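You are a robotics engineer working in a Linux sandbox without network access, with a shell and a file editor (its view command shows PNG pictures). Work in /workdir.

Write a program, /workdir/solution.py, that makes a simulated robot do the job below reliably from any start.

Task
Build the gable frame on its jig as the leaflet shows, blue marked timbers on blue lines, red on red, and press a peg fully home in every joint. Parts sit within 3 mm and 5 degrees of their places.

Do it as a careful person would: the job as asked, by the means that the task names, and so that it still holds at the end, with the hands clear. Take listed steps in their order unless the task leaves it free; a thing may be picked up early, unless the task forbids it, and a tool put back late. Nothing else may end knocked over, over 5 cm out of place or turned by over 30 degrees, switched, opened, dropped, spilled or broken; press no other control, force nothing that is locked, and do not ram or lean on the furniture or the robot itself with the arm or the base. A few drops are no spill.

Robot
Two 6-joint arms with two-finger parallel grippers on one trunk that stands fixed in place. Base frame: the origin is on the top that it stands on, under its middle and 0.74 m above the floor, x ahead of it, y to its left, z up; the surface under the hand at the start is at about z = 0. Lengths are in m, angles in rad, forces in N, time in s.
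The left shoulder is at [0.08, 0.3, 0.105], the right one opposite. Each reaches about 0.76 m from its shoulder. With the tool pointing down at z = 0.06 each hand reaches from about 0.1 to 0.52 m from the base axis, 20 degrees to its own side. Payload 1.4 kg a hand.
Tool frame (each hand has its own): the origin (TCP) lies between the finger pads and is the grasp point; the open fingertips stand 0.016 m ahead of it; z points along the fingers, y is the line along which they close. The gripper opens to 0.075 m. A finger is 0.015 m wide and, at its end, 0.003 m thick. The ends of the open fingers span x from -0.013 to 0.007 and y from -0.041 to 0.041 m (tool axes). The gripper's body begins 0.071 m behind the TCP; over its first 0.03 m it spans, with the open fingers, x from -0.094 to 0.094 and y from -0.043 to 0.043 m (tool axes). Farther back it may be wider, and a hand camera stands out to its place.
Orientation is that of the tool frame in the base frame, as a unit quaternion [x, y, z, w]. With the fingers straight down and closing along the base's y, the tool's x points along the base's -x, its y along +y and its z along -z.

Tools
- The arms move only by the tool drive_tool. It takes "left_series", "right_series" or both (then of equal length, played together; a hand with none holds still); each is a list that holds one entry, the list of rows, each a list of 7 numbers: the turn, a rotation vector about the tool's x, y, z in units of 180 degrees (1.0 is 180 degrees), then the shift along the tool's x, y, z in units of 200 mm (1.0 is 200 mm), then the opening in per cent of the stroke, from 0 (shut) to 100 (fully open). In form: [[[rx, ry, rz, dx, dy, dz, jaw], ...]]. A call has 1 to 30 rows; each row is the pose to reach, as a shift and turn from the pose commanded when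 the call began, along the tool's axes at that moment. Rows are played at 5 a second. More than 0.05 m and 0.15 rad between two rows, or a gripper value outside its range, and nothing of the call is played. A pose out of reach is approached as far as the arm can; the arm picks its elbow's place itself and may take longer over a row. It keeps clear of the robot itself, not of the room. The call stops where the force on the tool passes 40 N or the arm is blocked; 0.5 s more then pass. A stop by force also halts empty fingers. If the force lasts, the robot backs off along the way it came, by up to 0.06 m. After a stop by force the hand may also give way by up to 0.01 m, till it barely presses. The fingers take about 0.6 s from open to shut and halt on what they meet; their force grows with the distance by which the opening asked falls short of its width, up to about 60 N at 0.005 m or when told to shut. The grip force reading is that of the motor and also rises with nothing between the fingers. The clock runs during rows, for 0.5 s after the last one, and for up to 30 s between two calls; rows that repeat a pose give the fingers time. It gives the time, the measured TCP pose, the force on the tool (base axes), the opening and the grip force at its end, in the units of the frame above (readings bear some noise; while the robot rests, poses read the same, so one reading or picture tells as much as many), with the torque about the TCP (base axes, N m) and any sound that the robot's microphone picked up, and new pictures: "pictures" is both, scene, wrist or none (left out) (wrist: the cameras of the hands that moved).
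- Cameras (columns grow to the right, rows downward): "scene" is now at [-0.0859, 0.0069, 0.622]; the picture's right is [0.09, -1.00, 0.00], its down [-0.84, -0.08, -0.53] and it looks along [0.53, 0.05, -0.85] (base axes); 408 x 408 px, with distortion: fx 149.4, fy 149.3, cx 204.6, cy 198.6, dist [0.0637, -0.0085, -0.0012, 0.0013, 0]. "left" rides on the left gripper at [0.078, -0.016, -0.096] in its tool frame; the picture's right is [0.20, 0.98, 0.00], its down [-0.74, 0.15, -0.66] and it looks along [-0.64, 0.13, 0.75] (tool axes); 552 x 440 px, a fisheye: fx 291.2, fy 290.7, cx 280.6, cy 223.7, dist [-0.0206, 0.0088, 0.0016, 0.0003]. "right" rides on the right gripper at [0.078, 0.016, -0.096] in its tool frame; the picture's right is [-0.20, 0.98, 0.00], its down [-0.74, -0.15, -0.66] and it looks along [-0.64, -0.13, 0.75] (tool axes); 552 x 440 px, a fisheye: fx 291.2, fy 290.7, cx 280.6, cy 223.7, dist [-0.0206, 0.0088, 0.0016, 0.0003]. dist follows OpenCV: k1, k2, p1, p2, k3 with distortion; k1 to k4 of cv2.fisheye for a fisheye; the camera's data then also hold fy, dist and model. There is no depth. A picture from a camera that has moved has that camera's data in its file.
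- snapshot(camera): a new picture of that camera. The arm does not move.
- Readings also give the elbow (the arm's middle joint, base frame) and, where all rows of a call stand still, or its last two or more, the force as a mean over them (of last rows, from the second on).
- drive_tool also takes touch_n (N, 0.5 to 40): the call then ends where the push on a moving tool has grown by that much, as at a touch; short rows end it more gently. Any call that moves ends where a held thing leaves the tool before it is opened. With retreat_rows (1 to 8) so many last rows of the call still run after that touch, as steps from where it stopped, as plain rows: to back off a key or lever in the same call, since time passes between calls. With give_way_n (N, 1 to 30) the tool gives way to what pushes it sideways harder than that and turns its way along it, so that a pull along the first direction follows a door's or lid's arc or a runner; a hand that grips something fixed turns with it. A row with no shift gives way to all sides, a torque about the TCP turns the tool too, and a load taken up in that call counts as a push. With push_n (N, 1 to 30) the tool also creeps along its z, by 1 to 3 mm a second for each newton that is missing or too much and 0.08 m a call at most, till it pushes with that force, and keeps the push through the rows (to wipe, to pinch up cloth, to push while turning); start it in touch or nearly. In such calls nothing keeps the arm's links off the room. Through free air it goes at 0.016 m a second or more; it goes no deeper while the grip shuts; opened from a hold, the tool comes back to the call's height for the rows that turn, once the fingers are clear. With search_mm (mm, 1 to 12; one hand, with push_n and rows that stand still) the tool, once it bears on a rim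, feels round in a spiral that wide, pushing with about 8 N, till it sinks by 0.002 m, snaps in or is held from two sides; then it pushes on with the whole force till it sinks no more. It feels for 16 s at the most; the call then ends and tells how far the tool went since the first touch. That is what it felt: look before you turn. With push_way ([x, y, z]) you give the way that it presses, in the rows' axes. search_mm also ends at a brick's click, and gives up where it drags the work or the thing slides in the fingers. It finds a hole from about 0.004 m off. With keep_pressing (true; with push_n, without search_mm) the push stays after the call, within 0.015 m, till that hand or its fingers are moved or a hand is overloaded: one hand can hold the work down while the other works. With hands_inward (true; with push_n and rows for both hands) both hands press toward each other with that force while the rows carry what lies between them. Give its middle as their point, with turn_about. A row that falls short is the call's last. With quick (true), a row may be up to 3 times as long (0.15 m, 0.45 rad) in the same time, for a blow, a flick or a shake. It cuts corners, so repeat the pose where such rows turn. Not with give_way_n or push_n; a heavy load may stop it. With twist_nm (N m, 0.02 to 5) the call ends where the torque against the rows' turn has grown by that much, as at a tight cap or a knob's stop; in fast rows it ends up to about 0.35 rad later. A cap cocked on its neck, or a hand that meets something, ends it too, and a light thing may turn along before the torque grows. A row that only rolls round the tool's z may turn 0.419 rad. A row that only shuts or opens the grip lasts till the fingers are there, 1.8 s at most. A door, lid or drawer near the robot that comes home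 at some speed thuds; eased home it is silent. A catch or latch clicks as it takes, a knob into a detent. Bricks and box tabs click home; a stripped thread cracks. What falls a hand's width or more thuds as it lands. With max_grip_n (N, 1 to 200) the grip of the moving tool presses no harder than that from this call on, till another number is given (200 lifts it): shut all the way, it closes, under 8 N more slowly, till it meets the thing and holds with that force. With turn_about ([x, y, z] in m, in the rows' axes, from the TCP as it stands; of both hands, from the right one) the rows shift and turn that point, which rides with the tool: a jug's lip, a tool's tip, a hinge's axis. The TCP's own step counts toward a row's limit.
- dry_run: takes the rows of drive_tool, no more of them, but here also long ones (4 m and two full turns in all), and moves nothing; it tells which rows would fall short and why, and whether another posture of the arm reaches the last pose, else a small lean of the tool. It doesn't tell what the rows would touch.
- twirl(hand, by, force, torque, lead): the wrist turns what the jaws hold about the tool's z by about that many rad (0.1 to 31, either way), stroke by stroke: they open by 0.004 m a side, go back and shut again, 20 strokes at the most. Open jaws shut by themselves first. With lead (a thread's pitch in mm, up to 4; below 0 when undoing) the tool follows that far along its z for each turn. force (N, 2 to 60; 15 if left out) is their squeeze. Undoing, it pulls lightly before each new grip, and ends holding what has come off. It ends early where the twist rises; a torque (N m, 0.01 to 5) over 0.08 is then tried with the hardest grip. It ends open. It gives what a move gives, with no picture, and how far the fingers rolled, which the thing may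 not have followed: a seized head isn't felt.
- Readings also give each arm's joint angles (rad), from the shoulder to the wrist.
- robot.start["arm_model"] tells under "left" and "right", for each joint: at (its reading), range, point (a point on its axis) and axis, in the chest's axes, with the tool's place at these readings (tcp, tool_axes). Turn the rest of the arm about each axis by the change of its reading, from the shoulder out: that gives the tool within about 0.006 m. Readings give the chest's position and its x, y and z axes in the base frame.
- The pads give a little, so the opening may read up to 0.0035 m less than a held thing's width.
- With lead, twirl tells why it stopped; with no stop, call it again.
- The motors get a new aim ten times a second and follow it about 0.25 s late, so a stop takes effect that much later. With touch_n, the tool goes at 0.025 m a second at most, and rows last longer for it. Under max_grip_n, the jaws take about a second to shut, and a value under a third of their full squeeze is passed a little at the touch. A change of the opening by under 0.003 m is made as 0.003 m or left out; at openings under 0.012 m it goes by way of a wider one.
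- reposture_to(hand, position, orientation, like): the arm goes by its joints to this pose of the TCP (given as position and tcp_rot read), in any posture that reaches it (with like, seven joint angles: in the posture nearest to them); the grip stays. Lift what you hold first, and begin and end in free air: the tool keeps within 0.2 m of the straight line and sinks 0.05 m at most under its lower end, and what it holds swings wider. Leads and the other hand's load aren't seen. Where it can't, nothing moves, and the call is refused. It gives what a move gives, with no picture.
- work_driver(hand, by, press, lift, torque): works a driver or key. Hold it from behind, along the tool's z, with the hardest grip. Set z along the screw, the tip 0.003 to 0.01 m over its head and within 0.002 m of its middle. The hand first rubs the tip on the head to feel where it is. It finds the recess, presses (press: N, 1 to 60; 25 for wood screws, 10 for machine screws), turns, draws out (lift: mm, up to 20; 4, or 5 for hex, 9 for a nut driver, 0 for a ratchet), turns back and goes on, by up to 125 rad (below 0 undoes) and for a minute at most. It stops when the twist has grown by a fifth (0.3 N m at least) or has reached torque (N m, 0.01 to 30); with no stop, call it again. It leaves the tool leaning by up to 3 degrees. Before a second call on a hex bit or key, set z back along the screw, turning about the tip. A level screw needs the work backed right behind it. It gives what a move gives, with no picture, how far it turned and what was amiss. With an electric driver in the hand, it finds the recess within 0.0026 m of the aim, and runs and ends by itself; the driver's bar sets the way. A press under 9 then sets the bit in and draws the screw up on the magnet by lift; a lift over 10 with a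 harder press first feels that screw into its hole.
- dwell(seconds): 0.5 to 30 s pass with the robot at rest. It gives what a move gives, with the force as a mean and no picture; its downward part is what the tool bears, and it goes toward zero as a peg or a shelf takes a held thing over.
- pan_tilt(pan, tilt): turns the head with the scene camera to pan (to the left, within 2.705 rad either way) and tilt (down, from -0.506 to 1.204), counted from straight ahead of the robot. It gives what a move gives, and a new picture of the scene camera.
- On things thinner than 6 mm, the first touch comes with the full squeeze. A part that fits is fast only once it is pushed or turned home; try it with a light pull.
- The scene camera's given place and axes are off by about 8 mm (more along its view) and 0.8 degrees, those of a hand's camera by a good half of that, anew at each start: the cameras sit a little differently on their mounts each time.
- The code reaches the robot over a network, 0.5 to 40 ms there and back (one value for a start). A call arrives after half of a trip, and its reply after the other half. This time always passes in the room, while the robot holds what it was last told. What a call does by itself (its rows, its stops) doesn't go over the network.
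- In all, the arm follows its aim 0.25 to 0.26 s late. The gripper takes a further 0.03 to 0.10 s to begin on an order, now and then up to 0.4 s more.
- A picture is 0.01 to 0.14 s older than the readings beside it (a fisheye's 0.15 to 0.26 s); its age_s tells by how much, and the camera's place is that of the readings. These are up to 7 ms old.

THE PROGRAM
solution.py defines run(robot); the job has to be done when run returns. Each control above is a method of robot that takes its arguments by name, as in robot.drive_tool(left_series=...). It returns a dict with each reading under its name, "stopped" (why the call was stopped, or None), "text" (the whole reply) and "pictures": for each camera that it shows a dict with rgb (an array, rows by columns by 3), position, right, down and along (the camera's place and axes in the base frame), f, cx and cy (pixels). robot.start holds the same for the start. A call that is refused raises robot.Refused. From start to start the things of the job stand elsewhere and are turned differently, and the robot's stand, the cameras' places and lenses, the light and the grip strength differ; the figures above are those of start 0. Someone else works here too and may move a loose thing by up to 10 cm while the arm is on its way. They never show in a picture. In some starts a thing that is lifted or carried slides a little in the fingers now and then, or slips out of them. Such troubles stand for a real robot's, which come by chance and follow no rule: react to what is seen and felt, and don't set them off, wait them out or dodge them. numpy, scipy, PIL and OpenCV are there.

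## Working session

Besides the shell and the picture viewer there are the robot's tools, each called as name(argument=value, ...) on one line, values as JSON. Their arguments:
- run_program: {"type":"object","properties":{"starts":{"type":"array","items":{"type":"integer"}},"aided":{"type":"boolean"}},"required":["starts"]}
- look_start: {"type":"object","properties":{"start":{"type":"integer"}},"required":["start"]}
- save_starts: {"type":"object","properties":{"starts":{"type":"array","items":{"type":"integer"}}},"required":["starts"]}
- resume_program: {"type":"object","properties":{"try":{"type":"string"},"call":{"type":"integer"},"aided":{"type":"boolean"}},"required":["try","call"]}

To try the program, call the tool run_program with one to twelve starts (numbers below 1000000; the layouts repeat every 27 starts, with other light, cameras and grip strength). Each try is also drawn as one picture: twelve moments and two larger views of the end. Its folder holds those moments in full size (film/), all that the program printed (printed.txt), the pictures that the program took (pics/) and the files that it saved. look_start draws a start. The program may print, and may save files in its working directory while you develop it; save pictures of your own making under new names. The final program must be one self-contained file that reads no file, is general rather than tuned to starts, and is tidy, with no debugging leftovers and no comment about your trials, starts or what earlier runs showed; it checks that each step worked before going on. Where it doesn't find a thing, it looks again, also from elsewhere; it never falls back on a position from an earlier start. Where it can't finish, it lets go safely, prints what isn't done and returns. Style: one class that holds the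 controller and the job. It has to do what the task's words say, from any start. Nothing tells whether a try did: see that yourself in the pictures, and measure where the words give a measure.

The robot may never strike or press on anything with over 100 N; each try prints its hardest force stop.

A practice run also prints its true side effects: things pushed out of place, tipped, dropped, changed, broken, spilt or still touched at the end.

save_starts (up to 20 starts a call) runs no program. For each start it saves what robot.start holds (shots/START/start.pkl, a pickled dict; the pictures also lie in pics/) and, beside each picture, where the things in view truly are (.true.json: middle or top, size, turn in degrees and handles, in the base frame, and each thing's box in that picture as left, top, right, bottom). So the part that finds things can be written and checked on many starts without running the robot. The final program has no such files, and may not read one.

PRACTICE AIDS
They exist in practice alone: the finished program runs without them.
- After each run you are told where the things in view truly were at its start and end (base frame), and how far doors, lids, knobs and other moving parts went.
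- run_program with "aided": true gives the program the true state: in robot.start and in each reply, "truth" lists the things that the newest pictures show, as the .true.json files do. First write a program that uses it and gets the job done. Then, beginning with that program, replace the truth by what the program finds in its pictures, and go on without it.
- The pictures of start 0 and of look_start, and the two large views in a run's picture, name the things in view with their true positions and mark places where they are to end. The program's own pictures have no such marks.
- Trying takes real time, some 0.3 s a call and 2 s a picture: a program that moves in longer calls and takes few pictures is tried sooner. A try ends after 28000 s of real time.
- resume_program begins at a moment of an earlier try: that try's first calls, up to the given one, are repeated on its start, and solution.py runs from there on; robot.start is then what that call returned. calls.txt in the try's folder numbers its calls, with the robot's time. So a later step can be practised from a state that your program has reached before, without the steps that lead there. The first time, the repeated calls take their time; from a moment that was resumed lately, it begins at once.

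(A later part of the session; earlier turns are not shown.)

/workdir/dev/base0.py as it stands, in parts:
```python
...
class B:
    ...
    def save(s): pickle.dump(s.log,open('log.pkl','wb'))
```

```bash
cd /workdir; ls runs/003_start0 runs/003_start0/*/; head -c 3000 runs/003_start0/printed.txt; cat runs/003_start0/calls.txt | cut -c1-250
```

```text
runs/003_start0:
calls.txt
film
film.png
log.pkl
pics
printed.txt
solution.py

runs/003_start0/film/:
00_0s.png
01_0s.png
02_6s.png
03_6s.png
04_6s.png
05_12s.png
06_12s.png
07_17s.png
08_17s.png
09_17s.png
10_17s.png
11_17s.png

runs/003_start0/pics/:
000_left.json
000_left.png
000_right.json
000_right.png
000_scene.json
000_scene.png
003_left.json
003_left.png
005_left.json
005_left.png
008_left.json
008_left.png
010_left.json
010_left.png
012_left.json
012_left.png
014_left.json
014_left.png
017_left.json
017_left.png
019_left.json
019_left.png
021_left.json
021_left.png
022_scene.json
022_scene.png
/workdir/runs/003_start0 ['.link', 'solution.py', 'printed.txt', 'pics'] True
['Refused', 'start']
 left t 1.0 p [0.3764 0.2962 0.1566] err mm [ 26.4  -3.8 -43.4] deg [ 0.  -1.4  0. ] F [1.2, -0.2, -1.4] w 0.075 q [0.007, 0.342, 0.0, 1.293, 1.491, 1.564, 0.009] None
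clock: 1.0
left_position: [0.3764, 0.2962, 0.1566]
left_tcp_rot: [0.0, 1.0, -0.004, 0.008]
left_contact_force: [1.2, -0.2, -1.4]
left_moment: [-0.04, -0.27, 0.04]
left_grip_width: 0.075
left_grip_force: 0.1
left_joint angles: [0.007, 0.342, 0.0, 1.293, 1.491, 1.564, 0.009]
left_elbow: [0.1691, 0.299, 0.354]
left hand out of reach, approached as far as the arm can: row 2 (row 2: joint 4 at its end (1 is at the shoulder); short by 0.007 m and 0.0 rad)
right_position: [0.397, -0.2951, 0.1247]
right_tcp_rot: [0.002, 1.0, 0.004, -0.009]
right_contact_force: [-0.2, 0.5, -0.6]
right_moment: [0.03, 0.01, -0.03]
right_grip_width: 0.075
right_grip_force: 0.2
right_joint angles: [0.009, 0.445, 0.0, 1.283, 1.431, 1.564, 0.012]
right_elbow: [0.1939, -0.299, 0.3432]
left joints allow a turn about the tool's z of: [2.094, -2.094]
chest position: [-0.0001, -0.0001, 0.105]
chest axes: [[1.0, 0.0, 0.0], [0.0, 1.0, 0.0], [0.0, 0.0, 1.0]]
head pan, tilt: [0.093, 1.014]
 left t 3.1 p [0.4495 0.1695 0.2121] err mm [ 19.5  -0.5 -37.9] deg [0.1 0.6 0.1] F [3.4, -1.3, 2.6] w 0.075 q [0.365, -0.066, 0.0, 1.761, 0.564, 1.7, 0.106] None
 left t 4.5 p [0.447  0.0802 0.2153] err mm [ 17.    0.2 -34.7] deg [-0.1 -0.4 -0.4] F [-3.7, 2.9, -3.2] w 0.075 q [0.607, 0.079, 0.0, 1.604, 0.592, 1.885, 0.255] None
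 left t 6.0 p [0.4609 0.1581 0.1257] err mm [ 20.9  -1.9 -34.3] deg [0.3 0.2 0.3] F [4.1, -2.5, 0.5] w 0.075 q [0.387, 0.007, 0.0, 2.037, 0.211, 1.723, 0.117] None
 left t 7.4 p [0.4566 0.059  0.1253] err mm [ 16.6  -1.  -34.7] deg [-0.2 -0.5 -0.4] F [-3.5, 4.1, -1.7] w 0.075 q [0.641, 0.171, 0.0, 1.859, 0.25, 1.908, 0.278] None
 left t 8.8 p [0.4806 0.0953 0.0508] err mm [ 20.6  -4.7 -29.2] deg [-0.3 -1.   0.3] F [0.6, 0.0, 1.1] w 0.075 q [0.525, 0.271, 0.0, 2.061, -0.082, 1.829, 0.206] None
 left t 10.9 p [0.3475 0.0807 0.125 ] err mm [ 17.5   0.7 -35. ] deg [ 0.1 -0.6 -0. ] F [-5.0, 4.8, -2.3] w 0.075 q [0.607, 0.511, 0.0, 1.178, 1.443, 1.578, 0.407] None
 left t 11.9 p [0.3516 0.0724 0.1187] err mm [ 51.6  -7.6 -31.3] deg [ -5.2 -20.7   0.2] F [-0.6, 0.8, -0.8] w 0.075 q [0.604, 0.576, 0.0, 1.11, 1.475, 1.545, 0.403] None
 left t 14.2 p [0.298  0.3566 0.0686] err mm [ 48.   -3.4 -61.4] deg [ -2.9 -16.7  -0. ] F [5.3, 0.3, 1.3] w 0.075 q [-0.223, 0.101, 0.0, 1.946, 1.112, 1.524, -0.232] None
 left t 15.8 p [0.445  0.3597 0.1132] err mm [ 45.   -0.3 -16.8] deg [ -2.6 -19.1  -0.2] F [-7.8, -0.4, -3.3] w 0.075 q [-0.155, 0.639, 0.0, 1.023, 1.454, 1.522, -0.166] None
taken
clock: 16.9
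left_position: [0.4451, 0.3597, 0.1133]
left_tcp_rot: [0.005, 1.0, -0.022, 0.017]
left_contact_force: [-6.2, 0.2, -2.5]
left_moment: [0.09, -0.18, 0.01]
left_grip_width: 0.075
left_grip_force: 0.0
left_joint angles: [-0.155, 0.639, 0.01 1.0 s drive_tool
2 3.1 s drive_tool
3 3.1 s snapshot
4 4.5 s drive_tool
5 4.5 s snapshot
6 6.0 s drive_tool
7 6.1 s snapshot
8 7.4 s drive_tool
9 7.4 s snapshot
10 8.8 s drive_tool
11 8.8 s snapshot
12 10.9 s drive_tool
13 10.9 s snapshot
14 11.9 s drive_tool
15 11.9 s snapshot
16 14.2 s drive_tool
17 14.2 s snapshot
18 15.8 s drive_tool
19 15.8 s snapshot
20 16.9 s pan_tilt
```

```bash
cd /workdir; cat > dev/mont.py <<'EOF'
import sys
from PIL import Image
# usage: mont.py out cols scale rot files...
out,cols,sc,rot=sys.argv[1],int(sys.argv[2]),float(sys.argv[3]),int(sys.argv[4])
ims=[Image.open(f).convert('RGB').rotate(rot) for f in sys.argv[5:]]
ims=[m.resize((int(m.width*sc),int(m.height*sc)),Image.LANCZOS) for m in ims]
w=max(m.width for m in ims);h=max(m.height for m in ims)
W=Image.new('RGB',(w*cols,h*((len(ims)+cols-1)//cols)))
for i,m in enumerate(ims): W.paste(m,((i%cols)*w,(i//cols)*h))
W.save(out)
EOF
cd runs/003_start0/pics; python3 /workdir/dev/mont.py /workdir/tmp/a.png 2 1.5 180 003_left.png 005_left.png 008_left.png 010_left.png
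```

```text
(no output)
```

View /workdir/tmp/a.png

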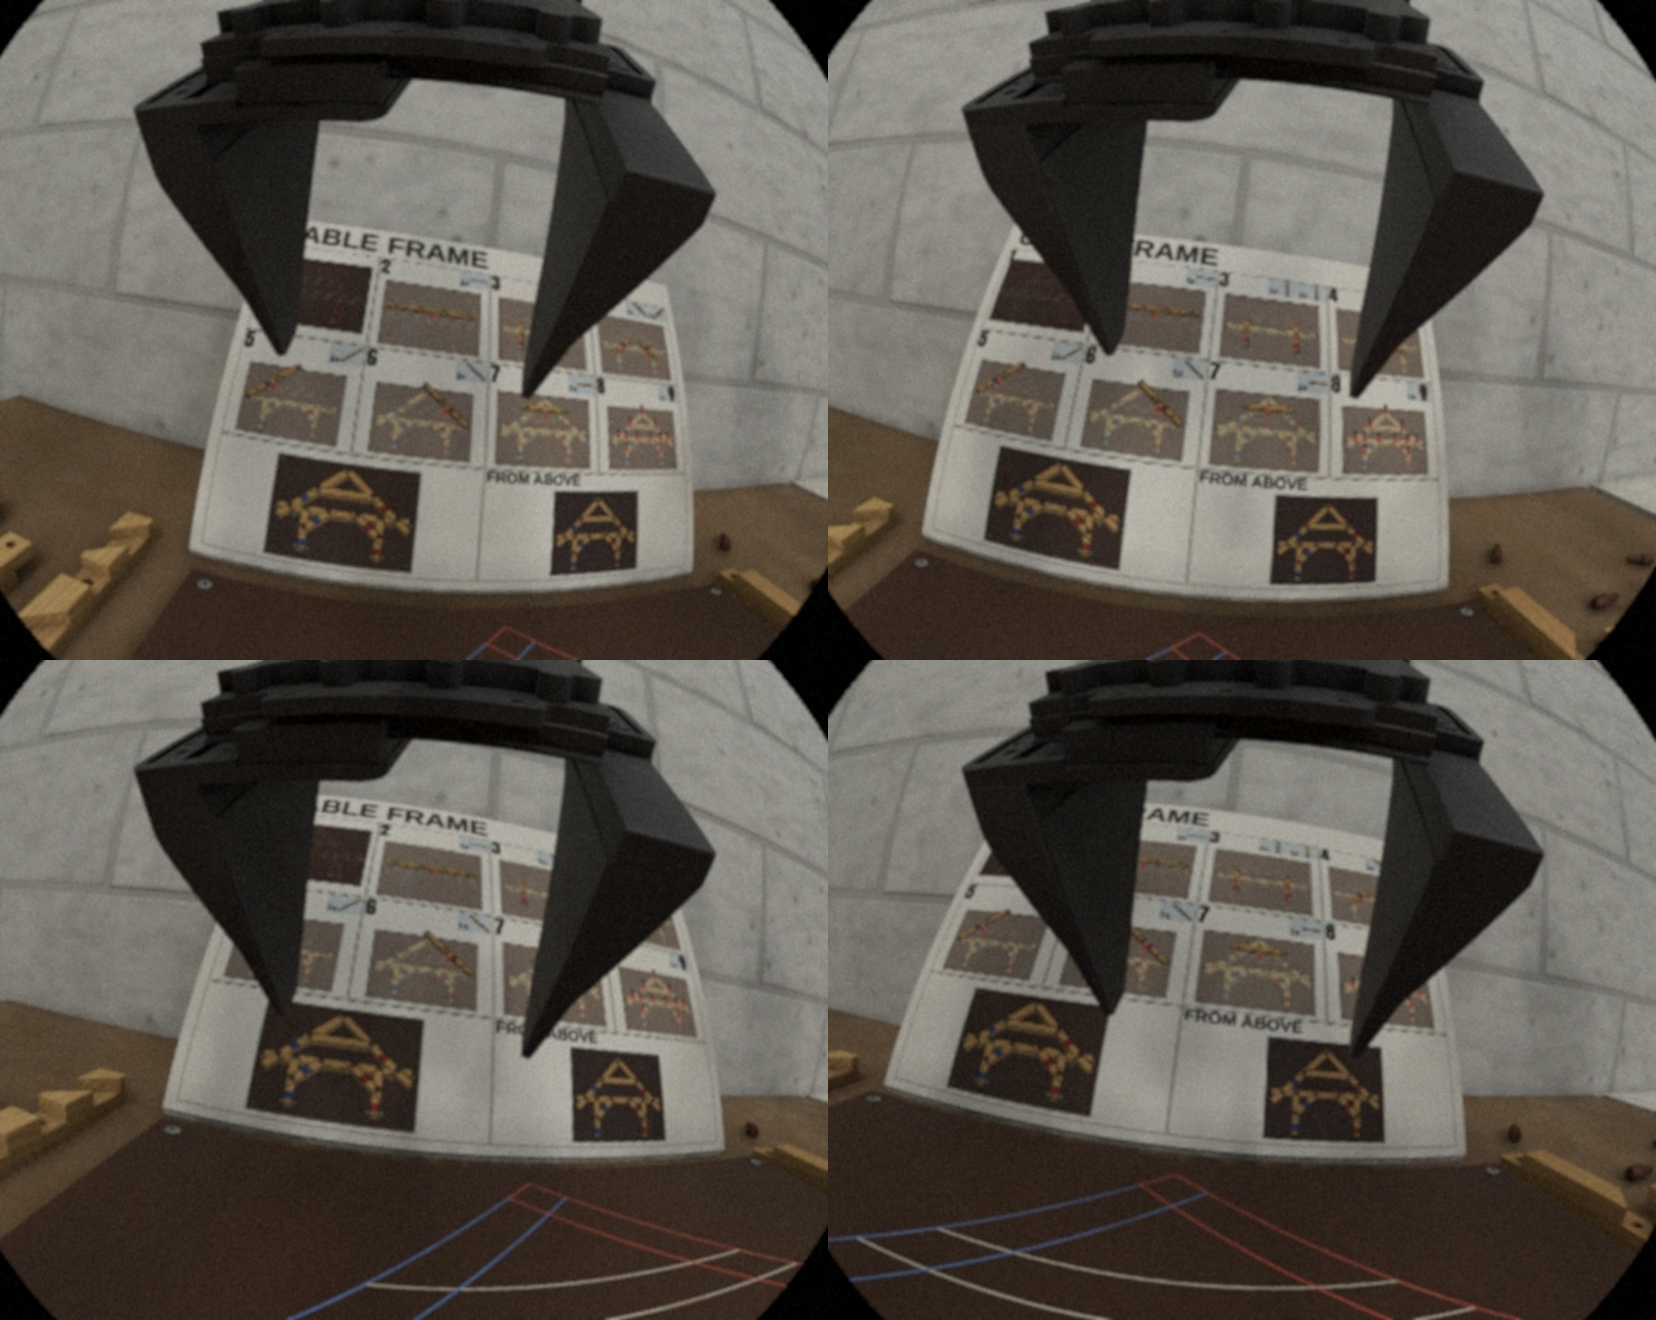

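```bash
cd /workdir/runs/003_start0/pics; python3 /workdir/dev/mont.py /workdir/tmp/a.png 2 1.4 180 012_left.png 014_left.png 019_left.png 021_left.png; cat /workdir/runs/003_start0/pics/012_left.json; cd /workdir; python3 -c "
import pickle
L=pickle.load(open('runs/003_start0/log.pkl','rb'))
for tag,res,c in L[-4:]:
    print(tag,[k for k in res], res.get('truth'))
" | cut -c1-2500
```

```text
{"position": [0.3558, 0.1031, 0.0479], "right": [0.0687, 0.9843, -0.1627], "down": [-0.0405, 0.1656, 0.9854], "along": [0.9968, -0.0611, 0.0512], "f": 291.2, "cx": 280.6, "cy": 223.7, "fy": 290.7, "dist": [-0.0206, 0.0088, 0.0016, 0.0003], "model": "fisheye", "age_s": 0.239}go ['stopped', 'text', 'clock', 'left_position', 'left_tcp_rot', 'left_contact_force', 'left_moment', 'left_grip_width', 'left_grip_force', 'left_joint angles', 'left_elbow', 'right_position', 'right_tcp_rot', 'right_contact_force', 'right_moment', 'right_grip_width', 'right_grip_force', 'right_joint angles', 'right_elbow', "left joints allow a turn about the tool's z of", 'chest position', 'chest axes', 'head pan, tilt', 'truth', 'pictures'] [{'name': 'tie beam', 'centre': [0.402, 0.338, 0.01], 'size': [0.37, 0.022, 0.02], 'yaw': 1.0, 'tilt': 0, 'foot_top_z': [0.0, 0.02]}, {'name': 'collar beam', 'centre': [0.293, 0.577, 0.01], 'size': [0.209, 0.022, 0.02], 'yaw': -66.0, 'tilt': 0, 'foot_top_z': [0.0, 0.02]}, {'name': 'blue marked post', 'centre': [0.234, 0.447, 0.01], 'size': [0.146, 0.022, 0.02], 'yaw': 0.0, 'tilt': 0, 'foot_top_z': [0.0, 0.02]}, {'name': 'blue marked brace', 'centre': [0.398, -0.404, 0.01], 'size': [0.145, 0.022, 0.02], 'yaw': -6.0, 'tilt': 0, 'foot_top_z': [0.0, 0.02]}, {'name': 'blue marked rafter', 'centre': [0.437, -0.159, 0.01], 'size': [0.27, 0.022, 0.02], 'yaw': 2.0, 'tilt': 0, 'foot_top_z':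 [0.0, 0.02]}, {'name': 'red marked post', 'centre': [0.397, -0.206, 0.01], 'size': [0.146, 0.022, 0.02], 'yaw': -1.0, 'tilt': 0, 'foot_top_z': [0.0, 0.02]}, {'name': 'red marked brace', 'centre': [0.483, 0.461, 0.01], 'size': [0.145, 0.022, 0.02], 'yaw': 1.0, 'tilt': 0, 'foot_top_z': [0.0, 0.02]}, {'name': 'red marked rafter', 'centre': [0.374, 0.398, 0.01], 'size': [0.27, 0.022, 0.02], 'yaw': 1.0, 'tilt': 0, 'foot_top_z': [0.0, 0.02]}, {'name': 'oak peg', 'centre': [0.229, -0.351, 0.007], 'size': [0.013, 0.013, 0.035], 'yaw': 133.0, 'tilt': 90, 'foot_top_z': [0.0, 0.013]}, {'name': 'oak peg', 'centre': [0.182, 0.027, 0.007], 'size': [0.013, 0.013, 0.035], 'yaw': 62.0, 'tilt': 90, 'foot_top_z': [0.0, 0.013]}, {'name': 'oak peg', 'centre': [0.345, -0.253, 0.007], 'size': [0.013, 0.013, 0.035], 'yaw': 35.0, 'tilt': 90, 'foot_top_z': [0.0, 0.013]}, {'name': 'oak peg', 'centre': [0.417, -0.257, 0.007], 'size': [0.013, 0.013, 0.035], 'yaw': -13.0, 'tilt': 90, 'foot_top_z': [0.0, 0.013]}, {'name': 'oak peg', 'centre': [0.207, -0.117, 0.011], 'size': [0.013, 0.013, 0.035], 'yaw': 170.0, 'tilt': 110, 'foot_top_z': [-0.003, 0.026]}, {'name': 'oak peg', 'centre': [0.628, -0.206, 0.007], 'size': [0.013, 0.013, 0.035], 'yaw': -38.0, 'tilt': 90, 'foot_top_z': [0.0, 0.013]}, {'name': 'oak peg', 'centre': [0.285, -0.402, 0.007], 'size': [0.013, 0.013, 0.03
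snap ['stopped', 'text', 'taken', 'truth', 'pictures'] [{'name': 'tie beam', 'centre': [0.402, 0.338, 0.01], 'size': [0.37, 0.022, 0.02], 'yaw': 1.0, 'tilt': 0, 'foot_top_z': [0.0, 0.02]}, {'name': 'collar beam', 'centre': [0.293, 0.577, 0.01], 'size': [0.209, 0.022, 0.02], 'yaw': -66.0, 'tilt': 0, 'foot_top_z': [0.0, 0.02]}, {'name': 'blue marked post', 'centre': [0.234, 0.447, 0.01], 'size': [0.146, 0.022, 0.02], 'yaw': 0.0, 'tilt': 0, 'foot_top_z': [0.0, 0.02]}, {'name': 'blue marked brace', 'centre': [0.398, -0.404, 0.01], 'size': [0.145, 0.022, 0.02], 'yaw': -6.0, 'tilt': 0, 'foot_top_z': [0.0, 0.02]}, {'name': 'blue marked rafter', 'centre': [0.437, -0.159, 0.01], 'size': [0.27, 0.022, 0.02], 'yaw': 2.0, 'tilt': 0, 'foot_top_z': [0.0, 0.02]}, {'name': 'red marked post', 'centre': [0.397, -0.206, 0.01], 'size': [0.146, 0.022, 0.02], 'yaw': -1.0, 'tilt': 0, 'foot_top_z': [0.0, 0.02]}, {'name': 'red marked brace', 'centre': [0.483, 0.461, 0.01], 'size': [0.145, 0.022, 0.02], 'yaw': 1.0, 'tilt': 0, 'foot_top_z': [0.0, 0.02]}, {'name': 'red marked rafter', 'centre': [0.374, 0.398, 0.01], 'size': [0.27, 0.022, 0.02], 'yaw': 1.0, 'tilt': 0, 'foot_top_z': [0.0, 0.02]}, {'name': 'oak peg', 'centre': [0.229, -0.351, 0.007], 'size': [0.013, 0.013, 0.035], 'yaw': 133.0, 'tilt': 90, 'foot_top_z': [0.0, 0.013]}, {'name': 'oak peg', 'centre': [0.182, 0.027, 0.007], 'size': [0.013, 0.013, 0.035], 'yaw': 62.0, 'tilt': 90, 'foot_top_z': [0.0, 0.013]}, {'name': 'oak peg', 'centre': [0.345, -0.253, 0.007], 'size': [0.013, 0.013, 0.035], 'yaw': 35.0, 'tilt': 90, 'foot_top_z': [0.0, 0.013]}, {'name': 'oak peg', 'centre': [0.417, -0.257, 0.007], 'size': [0.013, 0.013, 0.035], 'yaw': -13.0, 'tilt': 90, 'foot_top_z': [0.0, 0.013]}, {'name': 'oak peg', 'centre': [0.207, -0.117, 0.011], 'size':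 [0.013, 0.013, 0.035], 'yaw': 170.0, 'tilt': 110, 'foot_top_z': [-0.003, 0.026]}, {'name': 'oak peg', 'centre': [0.628, -0.206, 0.007], 'size': [0.013, 0.013, 0.035], 'yaw': -38.0, 'tilt': 90, 'foot_top_z': [0.0, 0.013]}, {'name': 'oak peg', 'centre': [0.285, -0.402, 0.007], 'size': [0.013, 0.013, 0.035], 'yaw': 139.0, 'tilt': 90, 'foot_top_z': [0.0, 0.013]}, {'name': 'oak peg', 'centre': [0.512, -0.256, 0.007], 'size': [0.013, 0.013, 0.035], 'yaw': -92.0, 'tilt': 90, 'foot_top_z': [0.0, 0.013]}]
go ['stopped', 'text', 'clock', 'left_position', 'left_tcp_rot', 'left_contact_force', 'left_moment', 'left_grip_width', 'left_grip_force', 'left_joint angles', 'left_elbow', 'right_position', 'right_tcp_rot', 'right_contact_force', 'right_moment', 'right_grip_width', 'right_grip_force', 'right_joint angles', 'right_elbow', "left joints allow a turn about the tool's z of", 'chest position', 'chest axes', 'head pan, tilt', 'truth', 'pictures'] [{'name': 'tie beam', 'centre': [0.402, 0.338, 0.01], 'size': [0.37, 0.022, 0.02], 'yaw': 1.0, 'tilt': 0, 'foot_top_z': [0.0, 0.02]}, {'name': 'collar beam', 'centre': [0.293, 0.577, 0.01], 'size': [0.209, 0.022, 0.02], 'yaw': -66.0, 'tilt': 0, 'foot_top_z': [0.0, 0.02]}, {'name': 'blue marked post', 'centre': [0.234, 0.447, 0.01], 'size': [0.146, 0.022, 0.02], 'yaw': 0.0, 'tilt': 0, 'foot_top_z': [0.0, 0.02]}, {'name': 'blue marked brace', 'centre': [0.398, -0.404, 0.01], 'size': [0.145, 0.022, 0.02], 'yaw': -6.0, 'tilt': 0, 'foot_top_z': [0.0, 0.02]}, {'name': 'blue marked rafter', 'centre': [0.437, -0.159, 0.01], 'size': [0.27, 0.022, 0.02], 'yaw': 2.0, 'tilt': 0, 'foot_top_z': [0.0, 0.02]}, {'name': 'red marked post', 'centre': [0.397, -0.206, 0.01], 'size': [0.146, 0.022, 0.02], 'yaw': -1.0, 'tilt': 0, 'foot_top_z': [0.0, 0.02]}, {'name':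 'red marked brace', 'centre': [0.483, 0.461, 0.01], 'size': [0.145, 0.022, 0.02], 'yaw': 1.0, 'tilt': 0, 'foot_top_z': [0.0, 0.02]}, {'name': 'red marked rafter', 'centre': [0.374, 0.398, 0.01], 'size': [0.27, 0.022, 0.02], 'yaw': 1.0, 'tilt': 0, 'foot_top_z': [0.0, 0.02]}, {'name': 'oak peg', 'centre': [0.229, -0.351, 0.007], 'size': [0.013, 0.013, 0.035], 'yaw': 133.0, 'tilt': 90, 'foot_top_z': [0.0, 0.013]}, {'name': 'oak peg', 'centre': [0.182, 0.027, 0.007], 'size': [0.013, 0.013, 0.035], 'yaw': 62.0, 'tilt': 90, 'foot_top_z': [0.0, 0.013]}, {'name': 'oak peg', 'centre': [0.345, -0.253, 0.007], 'size': [0.013, 0.013, 0.035], 'yaw': 35.0, 'tilt': 90, 'foot_top_z': [0.0, 0.013]}, {'name': 'oak peg', 'centre': [0.417, -0.257, 0.007], 'size': [0.013, 0.013, 0.035], 'yaw': -13.0, 'tilt': 90, 'foot_top_z': [0.0, 0.013]}, {'name': 'oak peg', 'centre': [0.207, -0.117, 0.011], 'size': [0.013, 0.013, 0.035], 'yaw': 170.0, 'tilt': 110, 'foot_top_z': [-0.003, 0.026]}, {'name': 'oak peg', 'centre': [0.628, -0.206, 0.007], 'size': [0.013, 0.013, 0.035], 'yaw': -38.0, 'tilt': 90, 'foot_top_z': [0.0, 0.013]}, {'name': 'oak peg', 'centre': [0.285, -0.402, 0.007], 'size': [0.013, 0.013, 0.03
snap ['stopped', 'text', 'taken', 'truth', 'pictures'] [{'name': 'tie beam', 'centre': [0.402, 0.338, 0.01], 'size': [0.37, 0.022, 0.02], 'yaw': 1.0, 'tilt': 0, 'foot_top_z': [0.0, 0.02]}, {'name': 'collar beam', 'centre': [0.293, 0.577, 0.01], 'size': [0.209, 0.022, 0.02], 'yaw': -66.0, 'tilt': 0, 'foot_top_z': [0.0, 0.02]}, {'name': 'blue marked post', 'centre': [0.234, 0.447, 0.01], 'size': [0.146, 0.022, 0.02], 'yaw': 0.0, 'tilt': 0, 'foot_top_z': [0.0, 0.02]}, {'name': 'blue marked brace', 'centre': [0.398, -0.404, 0.01], 'size': [0.145, 0.022, 0.02], 'yaw': -6.0, 'tilt': 0, 'foot_top_z': [0.0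, 0.02]}, {'name': 'blue marked rafter', 'centre': [0.437, -0.159, 0.01], 'size': [0.27, 0.022, 0.02], 'yaw': 2.0, 'tilt': 0, 'foot_top_z': [0.0, 0.02]}, {'name': 'red marked post', 'centre': [0.397, -0.206, 0.01], 'size': [0.146, 0.022, 0.02], 'yaw': -1.0, 'tilt': 0, 'foot_top_z': [0.0, 0.02]}, {'name': 'red marked brace', 'centre': [0.483, 0.461, 0.01], 'size': [0.145, 0.022, 0.02], 'yaw': 1.0, 'tilt': 0, 'foot_top_z': [0.0, 0.02]}, {'name': 'red marked rafter', 'centre': [0.374, 0.398, 0.01], 'size': [0.27, 0.022, 0.02], 'yaw': 1.0, 'tilt': 0, 'foot_top_z': [0.0, 0.02]}, {'name': 'oak peg', 'centre': [0.229, -0.351, 0.007], 'size': [0.013, 0.013, 0.035], 'yaw': 133.0, 'tilt': 90, 'foot_top_z': [0.0, 0.013]}, {'name': 'oak peg', 'centre': [0.182, 0.027, 0.007], 'size': [0.013, 0.013, 0.035], 'yaw': 62.0, 'tilt': 90, 'foot_top_z': [0.0, 0.013]}, {'name': 'oak peg', 'centre': [0.345, -0.253, 0.007], 'size': [0.013, 0.013, 0.035], 'yaw': 35.0, 'tilt': 90, 'foot_top_z': [0.0, 0.013]}, {'name': 'oak peg', 'centre': [0.417, -0.257, 0.007], 'size': [0.013, 0.013, 0.035], 'yaw': -13.0, 'tilt': 90, 'foot_top_z': [0.0, 0.013]}, {'name': 'oak peg', 'centre': [0.207, -0.117, 0.011], 'size': [0.013, 0.013, 0.035], 'yaw': 170.0, 'tilt': 110, 'foot_top_z': [-0.003, 0.026]}, {'name': 'oak peg', 'centre': [0.628, -0.206, 0.007], 'size': [0.013, 0.013, 0.035], 'yaw': -38.0, 'tilt': 90, 'foot_top_z': [0.0, 0.013]}, {'name': 'oak peg', 'centre': [0.285, -0.402, 0.007], 'size': [0.013, 0.013, 0.035], 'yaw': 139.0, 'tilt': 90, 'foot_top_z': [0.0, 0.013]}, {'name': 'oak peg', 'centre': [0.512, -0.256, 0.007], 'size': [0.013, 0.013, 0.035], 'yaw': -92.0, 'tilt': 90, 'foot_top_z': [0.0, 0.013]}]
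```

View /workdir/tmp/a.png

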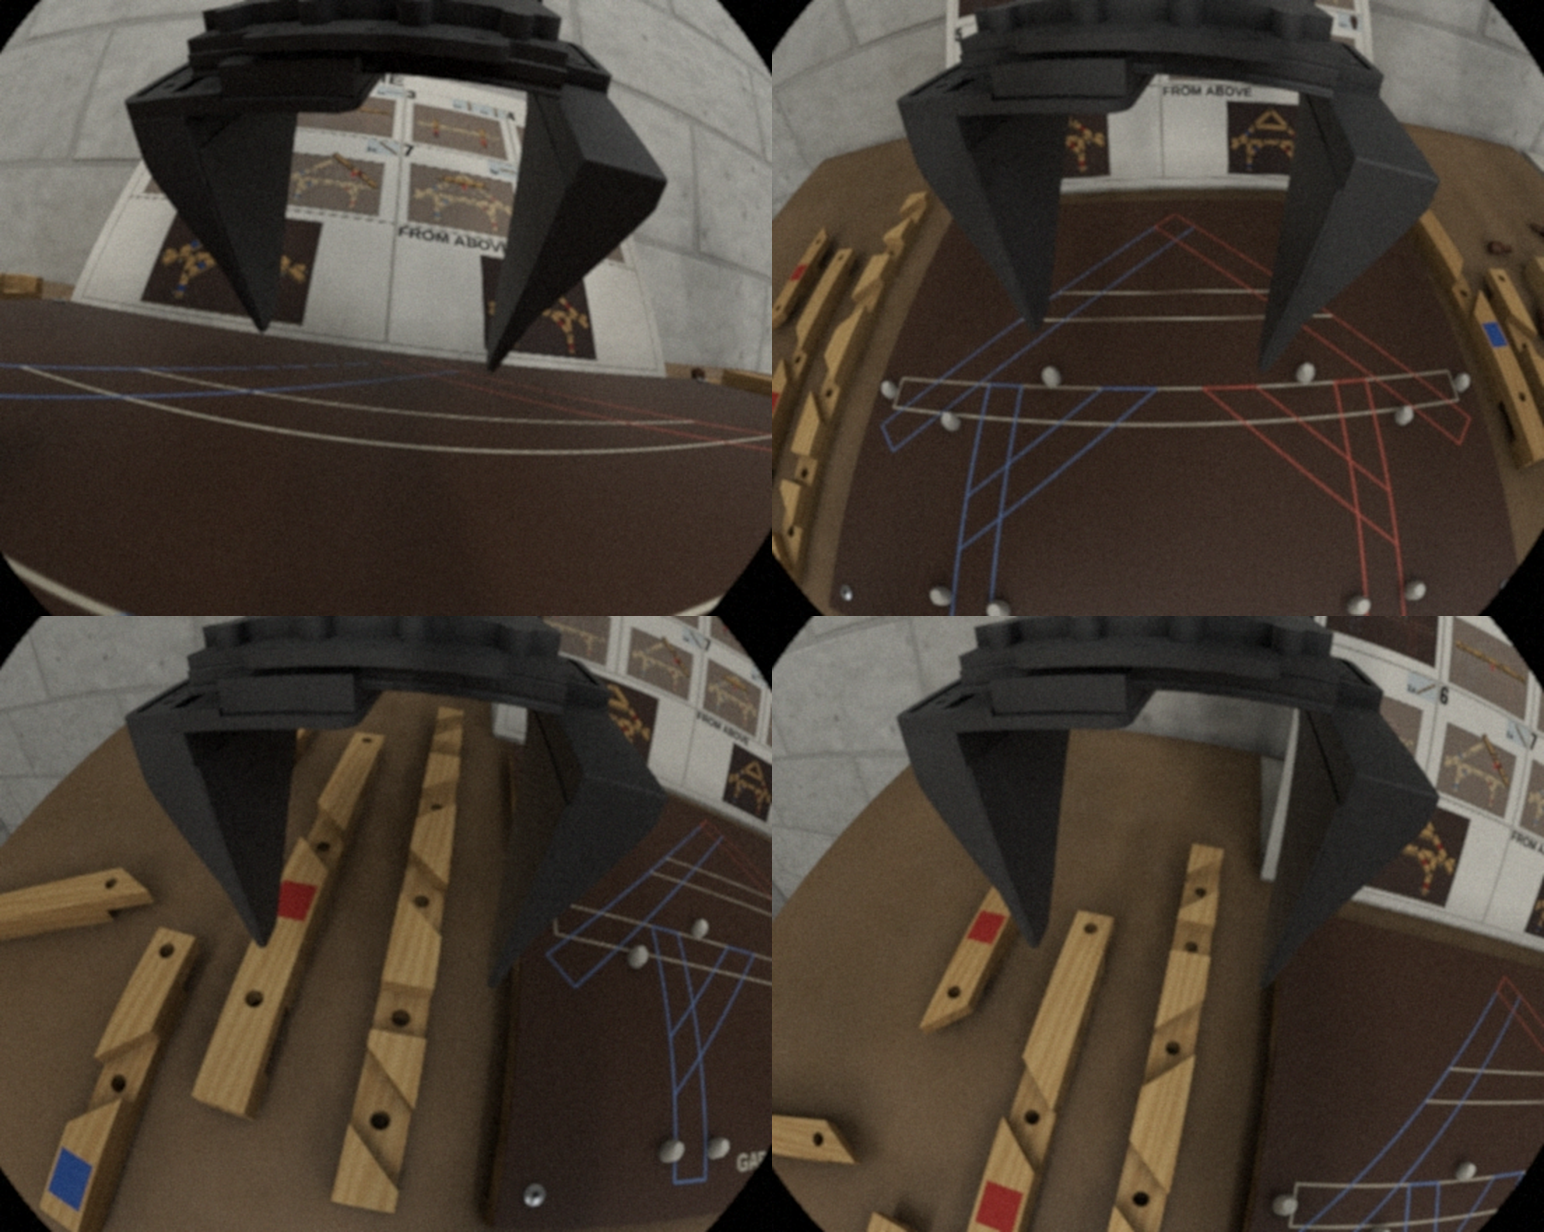

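```bash
cd /workdir
cat > dev/kin.py <<'EOF'
import numpy as np
from scipy.spatial.transform import Rotation as Rot
J=[0,1,3,4,5,6]
def rotv(v):
    a=np.linalg.norm(v)
    if a<1e-12: return np.eye(3)
    x,y,z=v/a; K=np.array([[0,-z,y],[z,0,-x],[-y,x,0]])
    return np.eye(3)+np.sin(a)*K+(1-np.cos(a))*K@K
class Arm:
    def __init__(s,m,chest):
        s.at=np.array(m['at'])[J]; s.pt=np.array(m['point'])[J]+chest; s.ax=np.array(m['axis'])[J]; s.ax/=np.linalg.norm(s.ax,axis=1)[:,None]
        s.rng=np.array(m['range'])[J]; s.p0=np.array(m['tcp'])+chest; s.R0=Rot.from_matrix(np.array(m['tool_axes']).T).as_matrix()
    def fk(s,q,jac=False):
        R=np.eye(3); t=np.zeros(3); A=[];P=[]
        for i in range(6):
            A.append(R@s.ax[i]);P.append(R@s.pt[i]+t)
            r=rotv(s.ax[i]*(q[i]-s.at[i])); t=t+R@(s.pt[i]-r@s.pt[i]); R=R@r
        p=R@s.p0+t; Rt=R@s.R0
        if jac:
            A=np.array(A);P=np.array(P)
            return p,Rt,np.vstack([np.cross(A,p-P).T,A.T]),A,P
        return p,Rt
EOF
python3 - <<'EOF'
import sys; sys.path.insert(0,'dev')
from kin import *
import pickle
np.set_printoptions(precision=4,suppress=True,linewidth=150)
st=pickle.load(open('shots/0/start.pkl','rb'))
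a=Arm(st['arm_model']['left'],np.array(st['chest position']))
L=pickle.load(open('runs/003_start0/log.pkl','rb'))
for tag,res,c in L:
    if tag=='go':
        p,R=a.fk(np.array(res['left_joint angles'])[J])
        print((p-res['left_position'])*1000, np.degrees(Rot.from_matrix(R@Rot.from_quat(res['left_tcp_rot']).as_matrix().T).as_rotvec()))
for s in [0,1,2,3,4,5]:
  st=pickle.load(open(f'shots/{s}/start.pkl','rb'))
  for h in ('left','right'):
    a=Arm(st['arm_model'][h],np.array(st['chest position']))
    p,R,Jm,A,P=a.fk(np.array([0,0,np.pi/2,0,np.pi/2,0]),True)
    if s<1: print(h,p,R,A,P,sep='\n')
    else: print(h,p,P[1:].ravel())
  print({c:(p['f'],p['cx'],p['cy'],p['rgb'].shape, list(p['dist'])[:2]) for c,p in st['pictures'].items()}, st['pictures']['scene']['position'])
EOF
```

```text
[ 0.139  -0.0528  0.3571] [0.0547 0.0257 0.1144]
[-0.3024 -0.3698 -0.3515] [ 0.0354  0.0043 -0.0028]
[0.0432 0.5638 0.1552] [ 0.0349 -0.009   0.1103]
[0.1323 0.0565 0.0832] [-0.0269 -0.0318 -0.0001]
[-0.4396 -0.323   0.0065] [-0.0074  0.0282  0.0199]
[ 0.1959 -0.1787  0.6368] [-0.0232  0.0284 -0.0496]
[-0.019  -0.2584  0.2091] [-0.0373 -0.1029  0.0233]
[-0.2502  0.2249  0.2143] [ 0.0345 -0.0336 -0.0217]
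[ 0.191  -0.2995  0.2904] [ 0.0209 -0.0949 -0.0292]
[ 0.0836 -0.4925 -0.3028] [-0.0093  0.0494 -0.092 ]
left
[0.5652 0.2999 0.3851]
[[ 0.      0.0001  1.    ]
 [-0.      1.     -0.0001]
 [-1.     -0.      0.    ]]
[[ 0.      0.     -1.    ]
 [-0.      1.      0.    ]
 [-0.      1.     -0.    ]
 [-0.      1.     -0.    ]
 [-0.0001 -0.      1.    ]
 [-1.      0.0001 -0.    ]]
[[0.0599 0.2999 0.0641]
 [0.0799 0.2999 0.105 ]
 [0.0799 0.2999 0.3691]
 [0.3249 0.2999 0.4291]
 [0.3989 0.2999 0.4686]
 [0.4342 0.2999 0.429 ]]
right
[ 0.5652 -0.3001  0.385 ]
[[ 0.0001  0.      1.    ]
 [-0.0001  1.     -0.    ]
 [-1.     -0.0001  0.0001]]
[[ 0.      0.      1.    ]
 [-0.      1.      0.    ]
 [-0.      1.     -0.    ]
 [-0.      1.      0.    ]
 [ 0.0002 -0.     -1.    ]
 [ 1.     -0.      0.0001]]
[[ 0.0599 -0.3001  0.0641]
 [ 0.0799 -0.3001  0.105 ]
 [ 0.0799 -0.3     0.369 ]
 [ 0.3249 -0.3     0.429 ]
 [ 0.3989 -0.3     0.4685]
 [ 0.4342 -0.3001  0.429 ]]
{'scene': (149.4, 204.6, 198.6, (408, 408, 3), [np.float64(0.0637), np.float64(-0.0085)]), 'right': (291.2, 280.6, 223.7, (440, 552, 3), [np.float64(-0.0206), np.float64(0.0088)]), 'left': (291.2, 280.6, 223.7, (440, 552, 3), [np.float64(-0.0206), np.float64(0.0088)])} [-0.0859  0.0069  0.622 ]
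left [0.5653 0.3001 0.385 ] [0.08   0.3    0.1049 0.08   0.2999 0.3689 0.325  0.3    0.4289 0.399  0.3    0.4685 0.4343 0.3    0.429 ]
right [ 0.5653 -0.2999  0.385 ] [ 0.08   -0.2999  0.1049  0.08   -0.3     0.369   0.325  -0.3     0.429   0.399  -0.3     0.4685  0.4343 -0.3     0.4289]
{'scene': (176.3, 204.6, 198.6, (408, 408, 3), [np.float64(0.0637), np.float64(-0.0085)]), 'right': (291.2, 280.6, 223.7, (440, 552, 3), [np.float64(-0.0206), np.float64(0.0088)]), 'left': (291.2, 280.6, 223.7, (440, 552, 3), [np.float64(-0.0206), np.float64(0.0088)])} [-0.0849  0.0087  0.6233]
left [0.5654 0.2999 0.3851] [0.08   0.2998 0.1049 0.08   0.2998 0.369  0.325  0.2998 0.429  0.399  0.2999 0.4685 0.4343 0.2998 0.429 ]
right [ 0.5654 -0.3001  0.385 ] [ 0.08   -0.3001  0.1049  0.08   -0.3001  0.3689  0.325  -0.3     0.429   0.3991 -0.3001  0.4685  0.4344 -0.3001  0.429 ]
{'scene': (168.6, 204.6, 198.6, (408, 408, 3), [np.float64(0.0637), np.float64(-0.0085)]), 'right': (291.2, 280.6, 223.7, (440, 552, 3), [np.float64(-0.0206), np.float64(0.0088)]), 'left': (291.2, 280.6, 223.7, (440, 552, 3), [np.float64(-0.0206), np.float64(0.0088)])} [-0.094   0.0104  0.6149]
left [0.5653 0.3    0.3849] [0.08   0.3    0.1049 0.08   0.3    0.3689 0.325  0.3    0.4289 0.399  0.3    0.4684 0.4343 0.3    0.4289]
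right [ 0.5653 -0.3     0.3849] [ 0.08   -0.3     0.1049  0.08   -0.3     0.3689  0.325  -0.3     0.4289  0.399  -0.3     0.4684  0.4343 -0.3     0.4289]
{'scene': (162.0, 204.6, 198.6, (408, 408, 3), [np.float64(0.0637), np.float64(-0.0085)]), 'right': (291.2, 280.6, 223.7, (440, 552, 3), [np.float64(-0.0206), np.float64(0.0088)]), 'left': (291.2, 280.6, 223.7, (440, 552, 3), [np.float64(-0.0206), np.float64(0.0088)])} [-0.0871  0.0108  0.6212]
left [0.5652 0.3    0.385 ] [0.08   0.3001 0.1049 0.08   0.3001 0.3689 0.3249 0.3001 0.4289 0.3989 0.3001 0.4684 0.4342 0.3001 0.429 ]
right [ 0.5652 -0.2999  0.3849] [ 0.08   -0.2999  0.1049  0.08   -0.2998  0.3689  0.325  -0.2998  0.4289  0.3989 -0.2998  0.4684  0.4343 -0.2999  0.4289]
{'scene': (149.6, 204.6, 198.6, (408, 408, 3), [np.float64(0.0637), np.float64(-0.0085)]), 'right': (291.2, 280.6, 223.7, (440, 552, 3), [np.float64(-0.0206), np.float64(0.0088)]), 'left': (291.2, 280.6, 223.7, (440, 552, 3), [np.float64(-0.0206), np.float64(0.0088)])} [-0.0847 -0.0005  0.6229]
left [0.5653 0.2999 0.3851] [0.08   0.2999 0.105  0.08   0.2999 0.3691 0.325  0.2999 0.429  0.399  0.2999 0.4686 0.4343 0.2999 0.429 ]
right [ 0.5653 -0.3001  0.3852] [ 0.08   -0.3001  0.105   0.08   -0.3001  0.369   0.3249 -0.3001  0.4291  0.399  -0.3001  0.4686  0.4343 -0.3001  0.4291]
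{'scene': (160.0, 204.6, 198.6, (408, 408, 3), [np.float64(0.0637), np.float64(-0.0085)]), 'right': (291.2, 280.6, 223.7, (440, 552, 3), [np.float64(-0.0206), np.float64(0.0088)]), 'left': (291.2, 280.6, 223.7, (440, 552, 3), [np.float64(-0.0206), np.float64(0.0088)])} [-0.0868  0.0014  0.6208]
```

View /workdir/runs/003_start0/film/11_17s.png

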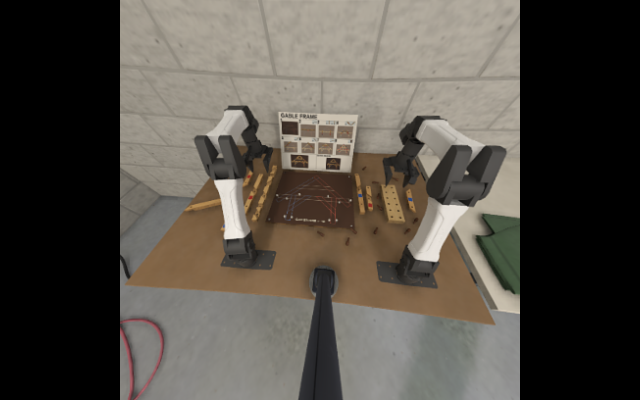

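```bash
cd /workdir; cat > dev/base1.py <<'EOF'
import numpy as np, pickle, os, json, time
from scipy.spatial.transform import Rotation as Rot
np.set_printoptions(precision=4,suppress=True,linewidth=170)
DOWN = np.diag([-1., 1., -1.])
def rz(a): c,s=np.cos(a),np.sin(a); return np.array([[c,-s,0],[s,c,0],[0,0,1]])
def ry(a): c,s=np.cos(a),np.sin(a); return np.array([[c,0,s],[0,1,0],[-s,0,c]])
def rx(a): c,s=np.cos(a),np.sin(a); return np.array([[1,0,0],[0,c,-s],[0,s,c]])
SIDE={'left':1,'right':-1}
TOOL0=np.array([[0,0,1.],[0,1,0],[-1,0,0]])
TCP=np.array([0.044,0,0.1663])
LO=np.array([-2.5,-1.53,0.035,-1.5359,-1.5359,-2.059]);HI=np.array([2.5,2.05,3.05,1.5359,1.5359,2.059])
def canon(h,a):
    s=SIDE[h]; return np.array([-s*a[0],a[1],a[3],a[4],s*(a[5]-np.pi/2),-s*a[6]])
def fk(h,q,full=False):
    R=rz(q[0]); p0=np.array([0.06,0.3*SIDE[h],0.105]); p1=p0+R@[0.02,0,0]; ay=R[:,1]
    R=R@ry(q[1]); p2=p1+R@[0,0,0.264]
    R=R@ry(q[2]-np.pi/2); p3=p2+R@[0.245,0,0.06]
    R=R@ry(q[3]); p4=p3+R@[0.074,0,0]; a4=R[:,2]
    R=R@rz(q[4])@TOOL0@rz(q[5]); p=p4+R@TCP
    if full:
        A=np.array([[0,0,1],ay,ay,ay,a4,R[:,2]]);P=np.array([p0,p1,p2,p3,p4,p4]); return p,R,A,P
    return p,R
def ik(h,p,R):
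    W=p-R@TCP-[0.06,0.3*SIDE[h],0.105]
    yaw=np.arctan2(W[1],W[0]); z=rz(-yaw)@R[:,2]
    b=np.arcsin(np.clip(z[1],-1,1)); ph=np.arctan2(-z[2],z[0])
    r=np.hypot(W[0],W[1])-0.02-0.074*np.cos(ph); u=W[2]+0.074*np.sin(ph)
    l1,l2=0.264,np.hypot(.245,.06); d=np.hypot(r,u)
    if d>l1+l2 or d<0.05: return None
    q2=np.arctan2(r,u)-np.arccos((l1*l1+d*d-l2*l2)/(2*l1*d))
    q3=np.arccos((d*d-l1*l1-l2*l2)/(2*l1*l2))+np.arctan2(.06,.245)
    q4=ph-(q2+q3-np.pi/2)
    M=(rz(yaw)@ry(ph)@rz(b)@TOOL0).T@R
    return np.array([yaw,q2,q3,q4,b,np.arctan2(M[1,0],M[0,0])])
def margin(q): return -9 if q is None else min((q-LO).min(),(HI-q).min())
class B:
    def __init__(s, robot):
        s.r=robot; s.last=robot.start; s.cmd={}; s.jaw={'left':100,'right':100}; s.log=[]
        for h in ('left','right'): s.cmd[h]=s.meas(h)
    def meas(s,h):
        return np.array(s.last[h+'_position']), Rot.from_quat(s.last[h+'_tcp_rot']).as_matrix()
    def q(s,h): return canon(h,s.last[h+'_joint angles'])
    def note(s,res,tag=''):
        if 'clock' in res: s.last=res
        s.log.append((tag,res,{h:(v[0].copy(),v[1].copy()) for h,v in s.cmd.items()})); return res
    def repo(s,h,p,R,**k):
        res=s.r.reposture_to(hand=h,position=list(map(float,p)),orientation=list(map(float,Rot.from_matrix(R).as_quat())),**k)
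        s.cmd[h]=(np.array(p,float),R); return s.note(res,'repo')
    def play(s,h,poses,hold=0,tag='go',**k):
        while poses:
            part,poses=poses[:30-hold],poses[30-hold:]
            p0,R0=s.cmd[h]
            rows=[list(map(float,np.r_[Rot.from_matrix(R0.T@R).as_rotvec()/np.pi,R0.T@(p-p0)/0.2,s.jaw[h]])) for p,R in part]
            if not poses: rows+=[rows[-1]]*hold
            res=s.r.drive_tool(**{h+'_series':[rows]},**k)
            s.cmd[h]=part[-1]; s.note(res,tag)
            if 'out of reach' in res['text']: print('REACH',[l for l in res['text'].split('\n') if 'out of reach' in l])
            if res['stopped']: print('STOP',res['stopped']); s.cmd[h]=s.meas(h); break
        return res
    def go(s,h,p=None,R=None,jaw=None,step=0.04,joint=False,**k):
        p0,R0=s.cmd[h]
        p=p0 if p is None else np.array(p,float); R=R0 if R is None else R
        q1=ik(h,p,R)
        if margin(q1)<0: print('UNREACH',h,p,q1); return None
        if jaw is not None: s.jaw[h]=jaw
        w=Rot.from_matrix(R0.T@R).as_rotvec()
        n=int(max(1,np.ceil(np.linalg.norm(p-p0)/step),np.ceil(np.linalg.norm(w)/0.14)))
        poses=[(p0+(p-p0)*i/n,R0@Rot.from_rotvec(w*i/n).as_matrix()) for i in range(1,n+1)]
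        if joint or min(margin(ik(h,*x)) for x in poses)<0:
            q0=ik(h,p0,R0)
            while True:
                poses=[fk(h,q0+(q1-q0)*i/n) for i in range(0,n+1)]
                if all(np.linalg.norm(a[0]-b[0])<0.048 and Rot.from_matrix(a[1].T@b[1]).magnitude()<0.145 for a,b in zip(poses,poses[1:])): break
                n+=1
            poses=poses[1:]
        return s.play(h,poses,**k)
    def snap(s,c,tag='snap'):
        return s.note(s.r.snapshot(camera=c),tag)
    def show(s,h,tag=''):
        p,R=s.meas(h); pc,Rc=s.cmd[h]
        print(tag,h[0],'t',s.last['clock'],'p',p.round(4),'e',((p-pc)*1000).round(1),'dq',((s.q(h)-ik(h,pc,Rc))*1000).round(0),'F',s.last[h+'_contact_force'],'w',s.last[h+'_grip_width'],s.last['stopped'] or '')
    def save(s): pickle.dump(s.log,open('log.pkl','wb'))
def tool(yaw=0,pit=0,roll=0): return rz(yaw)@ry(-pit)@DOWN@rz(roll)
EOF
python3 - <<'EOF'
exec(open('dev/base1.py').read())
L=pickle.load(open('runs/003_start0/log.pkl','rb'))
for tag,res,c in L[:8]:
    if tag=='go':
      for h in SIDE:
        q=canon(h,res[h+'_joint angles']);p,R=fk(h,q)
        print((p-res[h+'_position'])*1000, np.degrees(Rot.from_matrix(R@Rot.from_quat(res[h+'_tcp_rot']).as_matrix().T).as_rotvec()), np.abs(ik(h,p,R)-q).max())
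# max height with tool down vs radius
for pit in (0,0.15,0.3):
  print('pit',pit,[ (x,max([z for z in np.arange(0,0.4,0.01) if margin(ik('left',np.array([x,0.3,z]),tool(0,pit)))>0.02] or [-1]).__round__(2)) for x in (0.1,0.12,0.15,0.2,0.3,0.4,0.45,0.5,0.52,0.55,0.6,0.65)])
EOF
python3 - <<'EOF'
import json,numpy as np
import matplotlib
EOF
```

```text
[0.2183 0.0574 0.3177] [0.0609 0.0269 0.1119] 2.220446049250313e-16
[-0.1882 -0.2103  0.0026] [-0.079  -0.03    0.0545] 4.440892098500626e-16
[-0.1892 -0.2684 -0.4103] [0.0417 0.0037 0.0003] 4.440892098500626e-16
[-0.1882 -0.2103  0.0026] [-0.079  -0.03    0.0545] 4.440892098500626e-16
[0.1554 0.6586 0.0914] [ 0.0413 -0.0108  0.113 ] 4.440892098500626e-16
[-0.1882 -0.1103  0.0026] [-0.079  -0.03    0.0545] 4.440892098500626e-16
[0.2482 0.1562 0.0203] [-0.0206 -0.0325  0.0029] 2.498001805406602e-16
[-0.1882 -0.2103  0.0026] [-0.079  -0.03    0.0545] 4.440892098500626e-16
[-0.3264 -0.2298 -0.0604] [-0.0009  0.0262  0.0226] 3.3306690738754696e-16
[-0.1882 -0.1103  0.0026] [-0.079  -0.03    0.0545] 4.440892098500626e-16
pit 0 [(0.1, np.float64(0.1)), (0.12, np.float64(0.11)), (0.15, np.float64(0.13)), (0.2, np.float64(0.16)), (0.3, np.float64(0.17)), (0.4, np.float64(0.14)), (0.45, np.float64(0.11)), (0.5, np.float64(0.06)), (0.52, np.float64(0.02)), (0.55, -1), (0.6, -1), (0.65, -1)]
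pit 0.15 [(0.1, np.float64(0.1)), (0.12, np.float64(0.12)), (0.15, np.float64(0.15)), (0.2, np.float64(0.18)), (0.3, np.float64(0.2)), (0.4, np.float64(0.19)), (0.45, np.float64(0.16)), (0.5, np.float64(0.12)), (0.52, np.float64(0.1)), (0.55, np.float64(0.05)), (0.6, -1), (0.65, -1)]
pit 0.3 [(0.1, np.float64(0.1)), (0.12, np.float64(0.13)), (0.15, np.float64(0.17)), (0.2, np.float64(0.2)), (0.3, np.float64(0.24)), (0.4, np.float64(0.23)), (0.45, np.float64(0.21)), (0.5, np.float64(0.18)), (0.52, np.float64(0.16)), (0.55, np.float64(0.12)), (0.6, np.float64(0.02)), (0.65, -1)]Traceback (most recent call last):
  File "<stdin>", line 2, in <module>
ModuleNotFoundError: No module named 'matplotlib'
```

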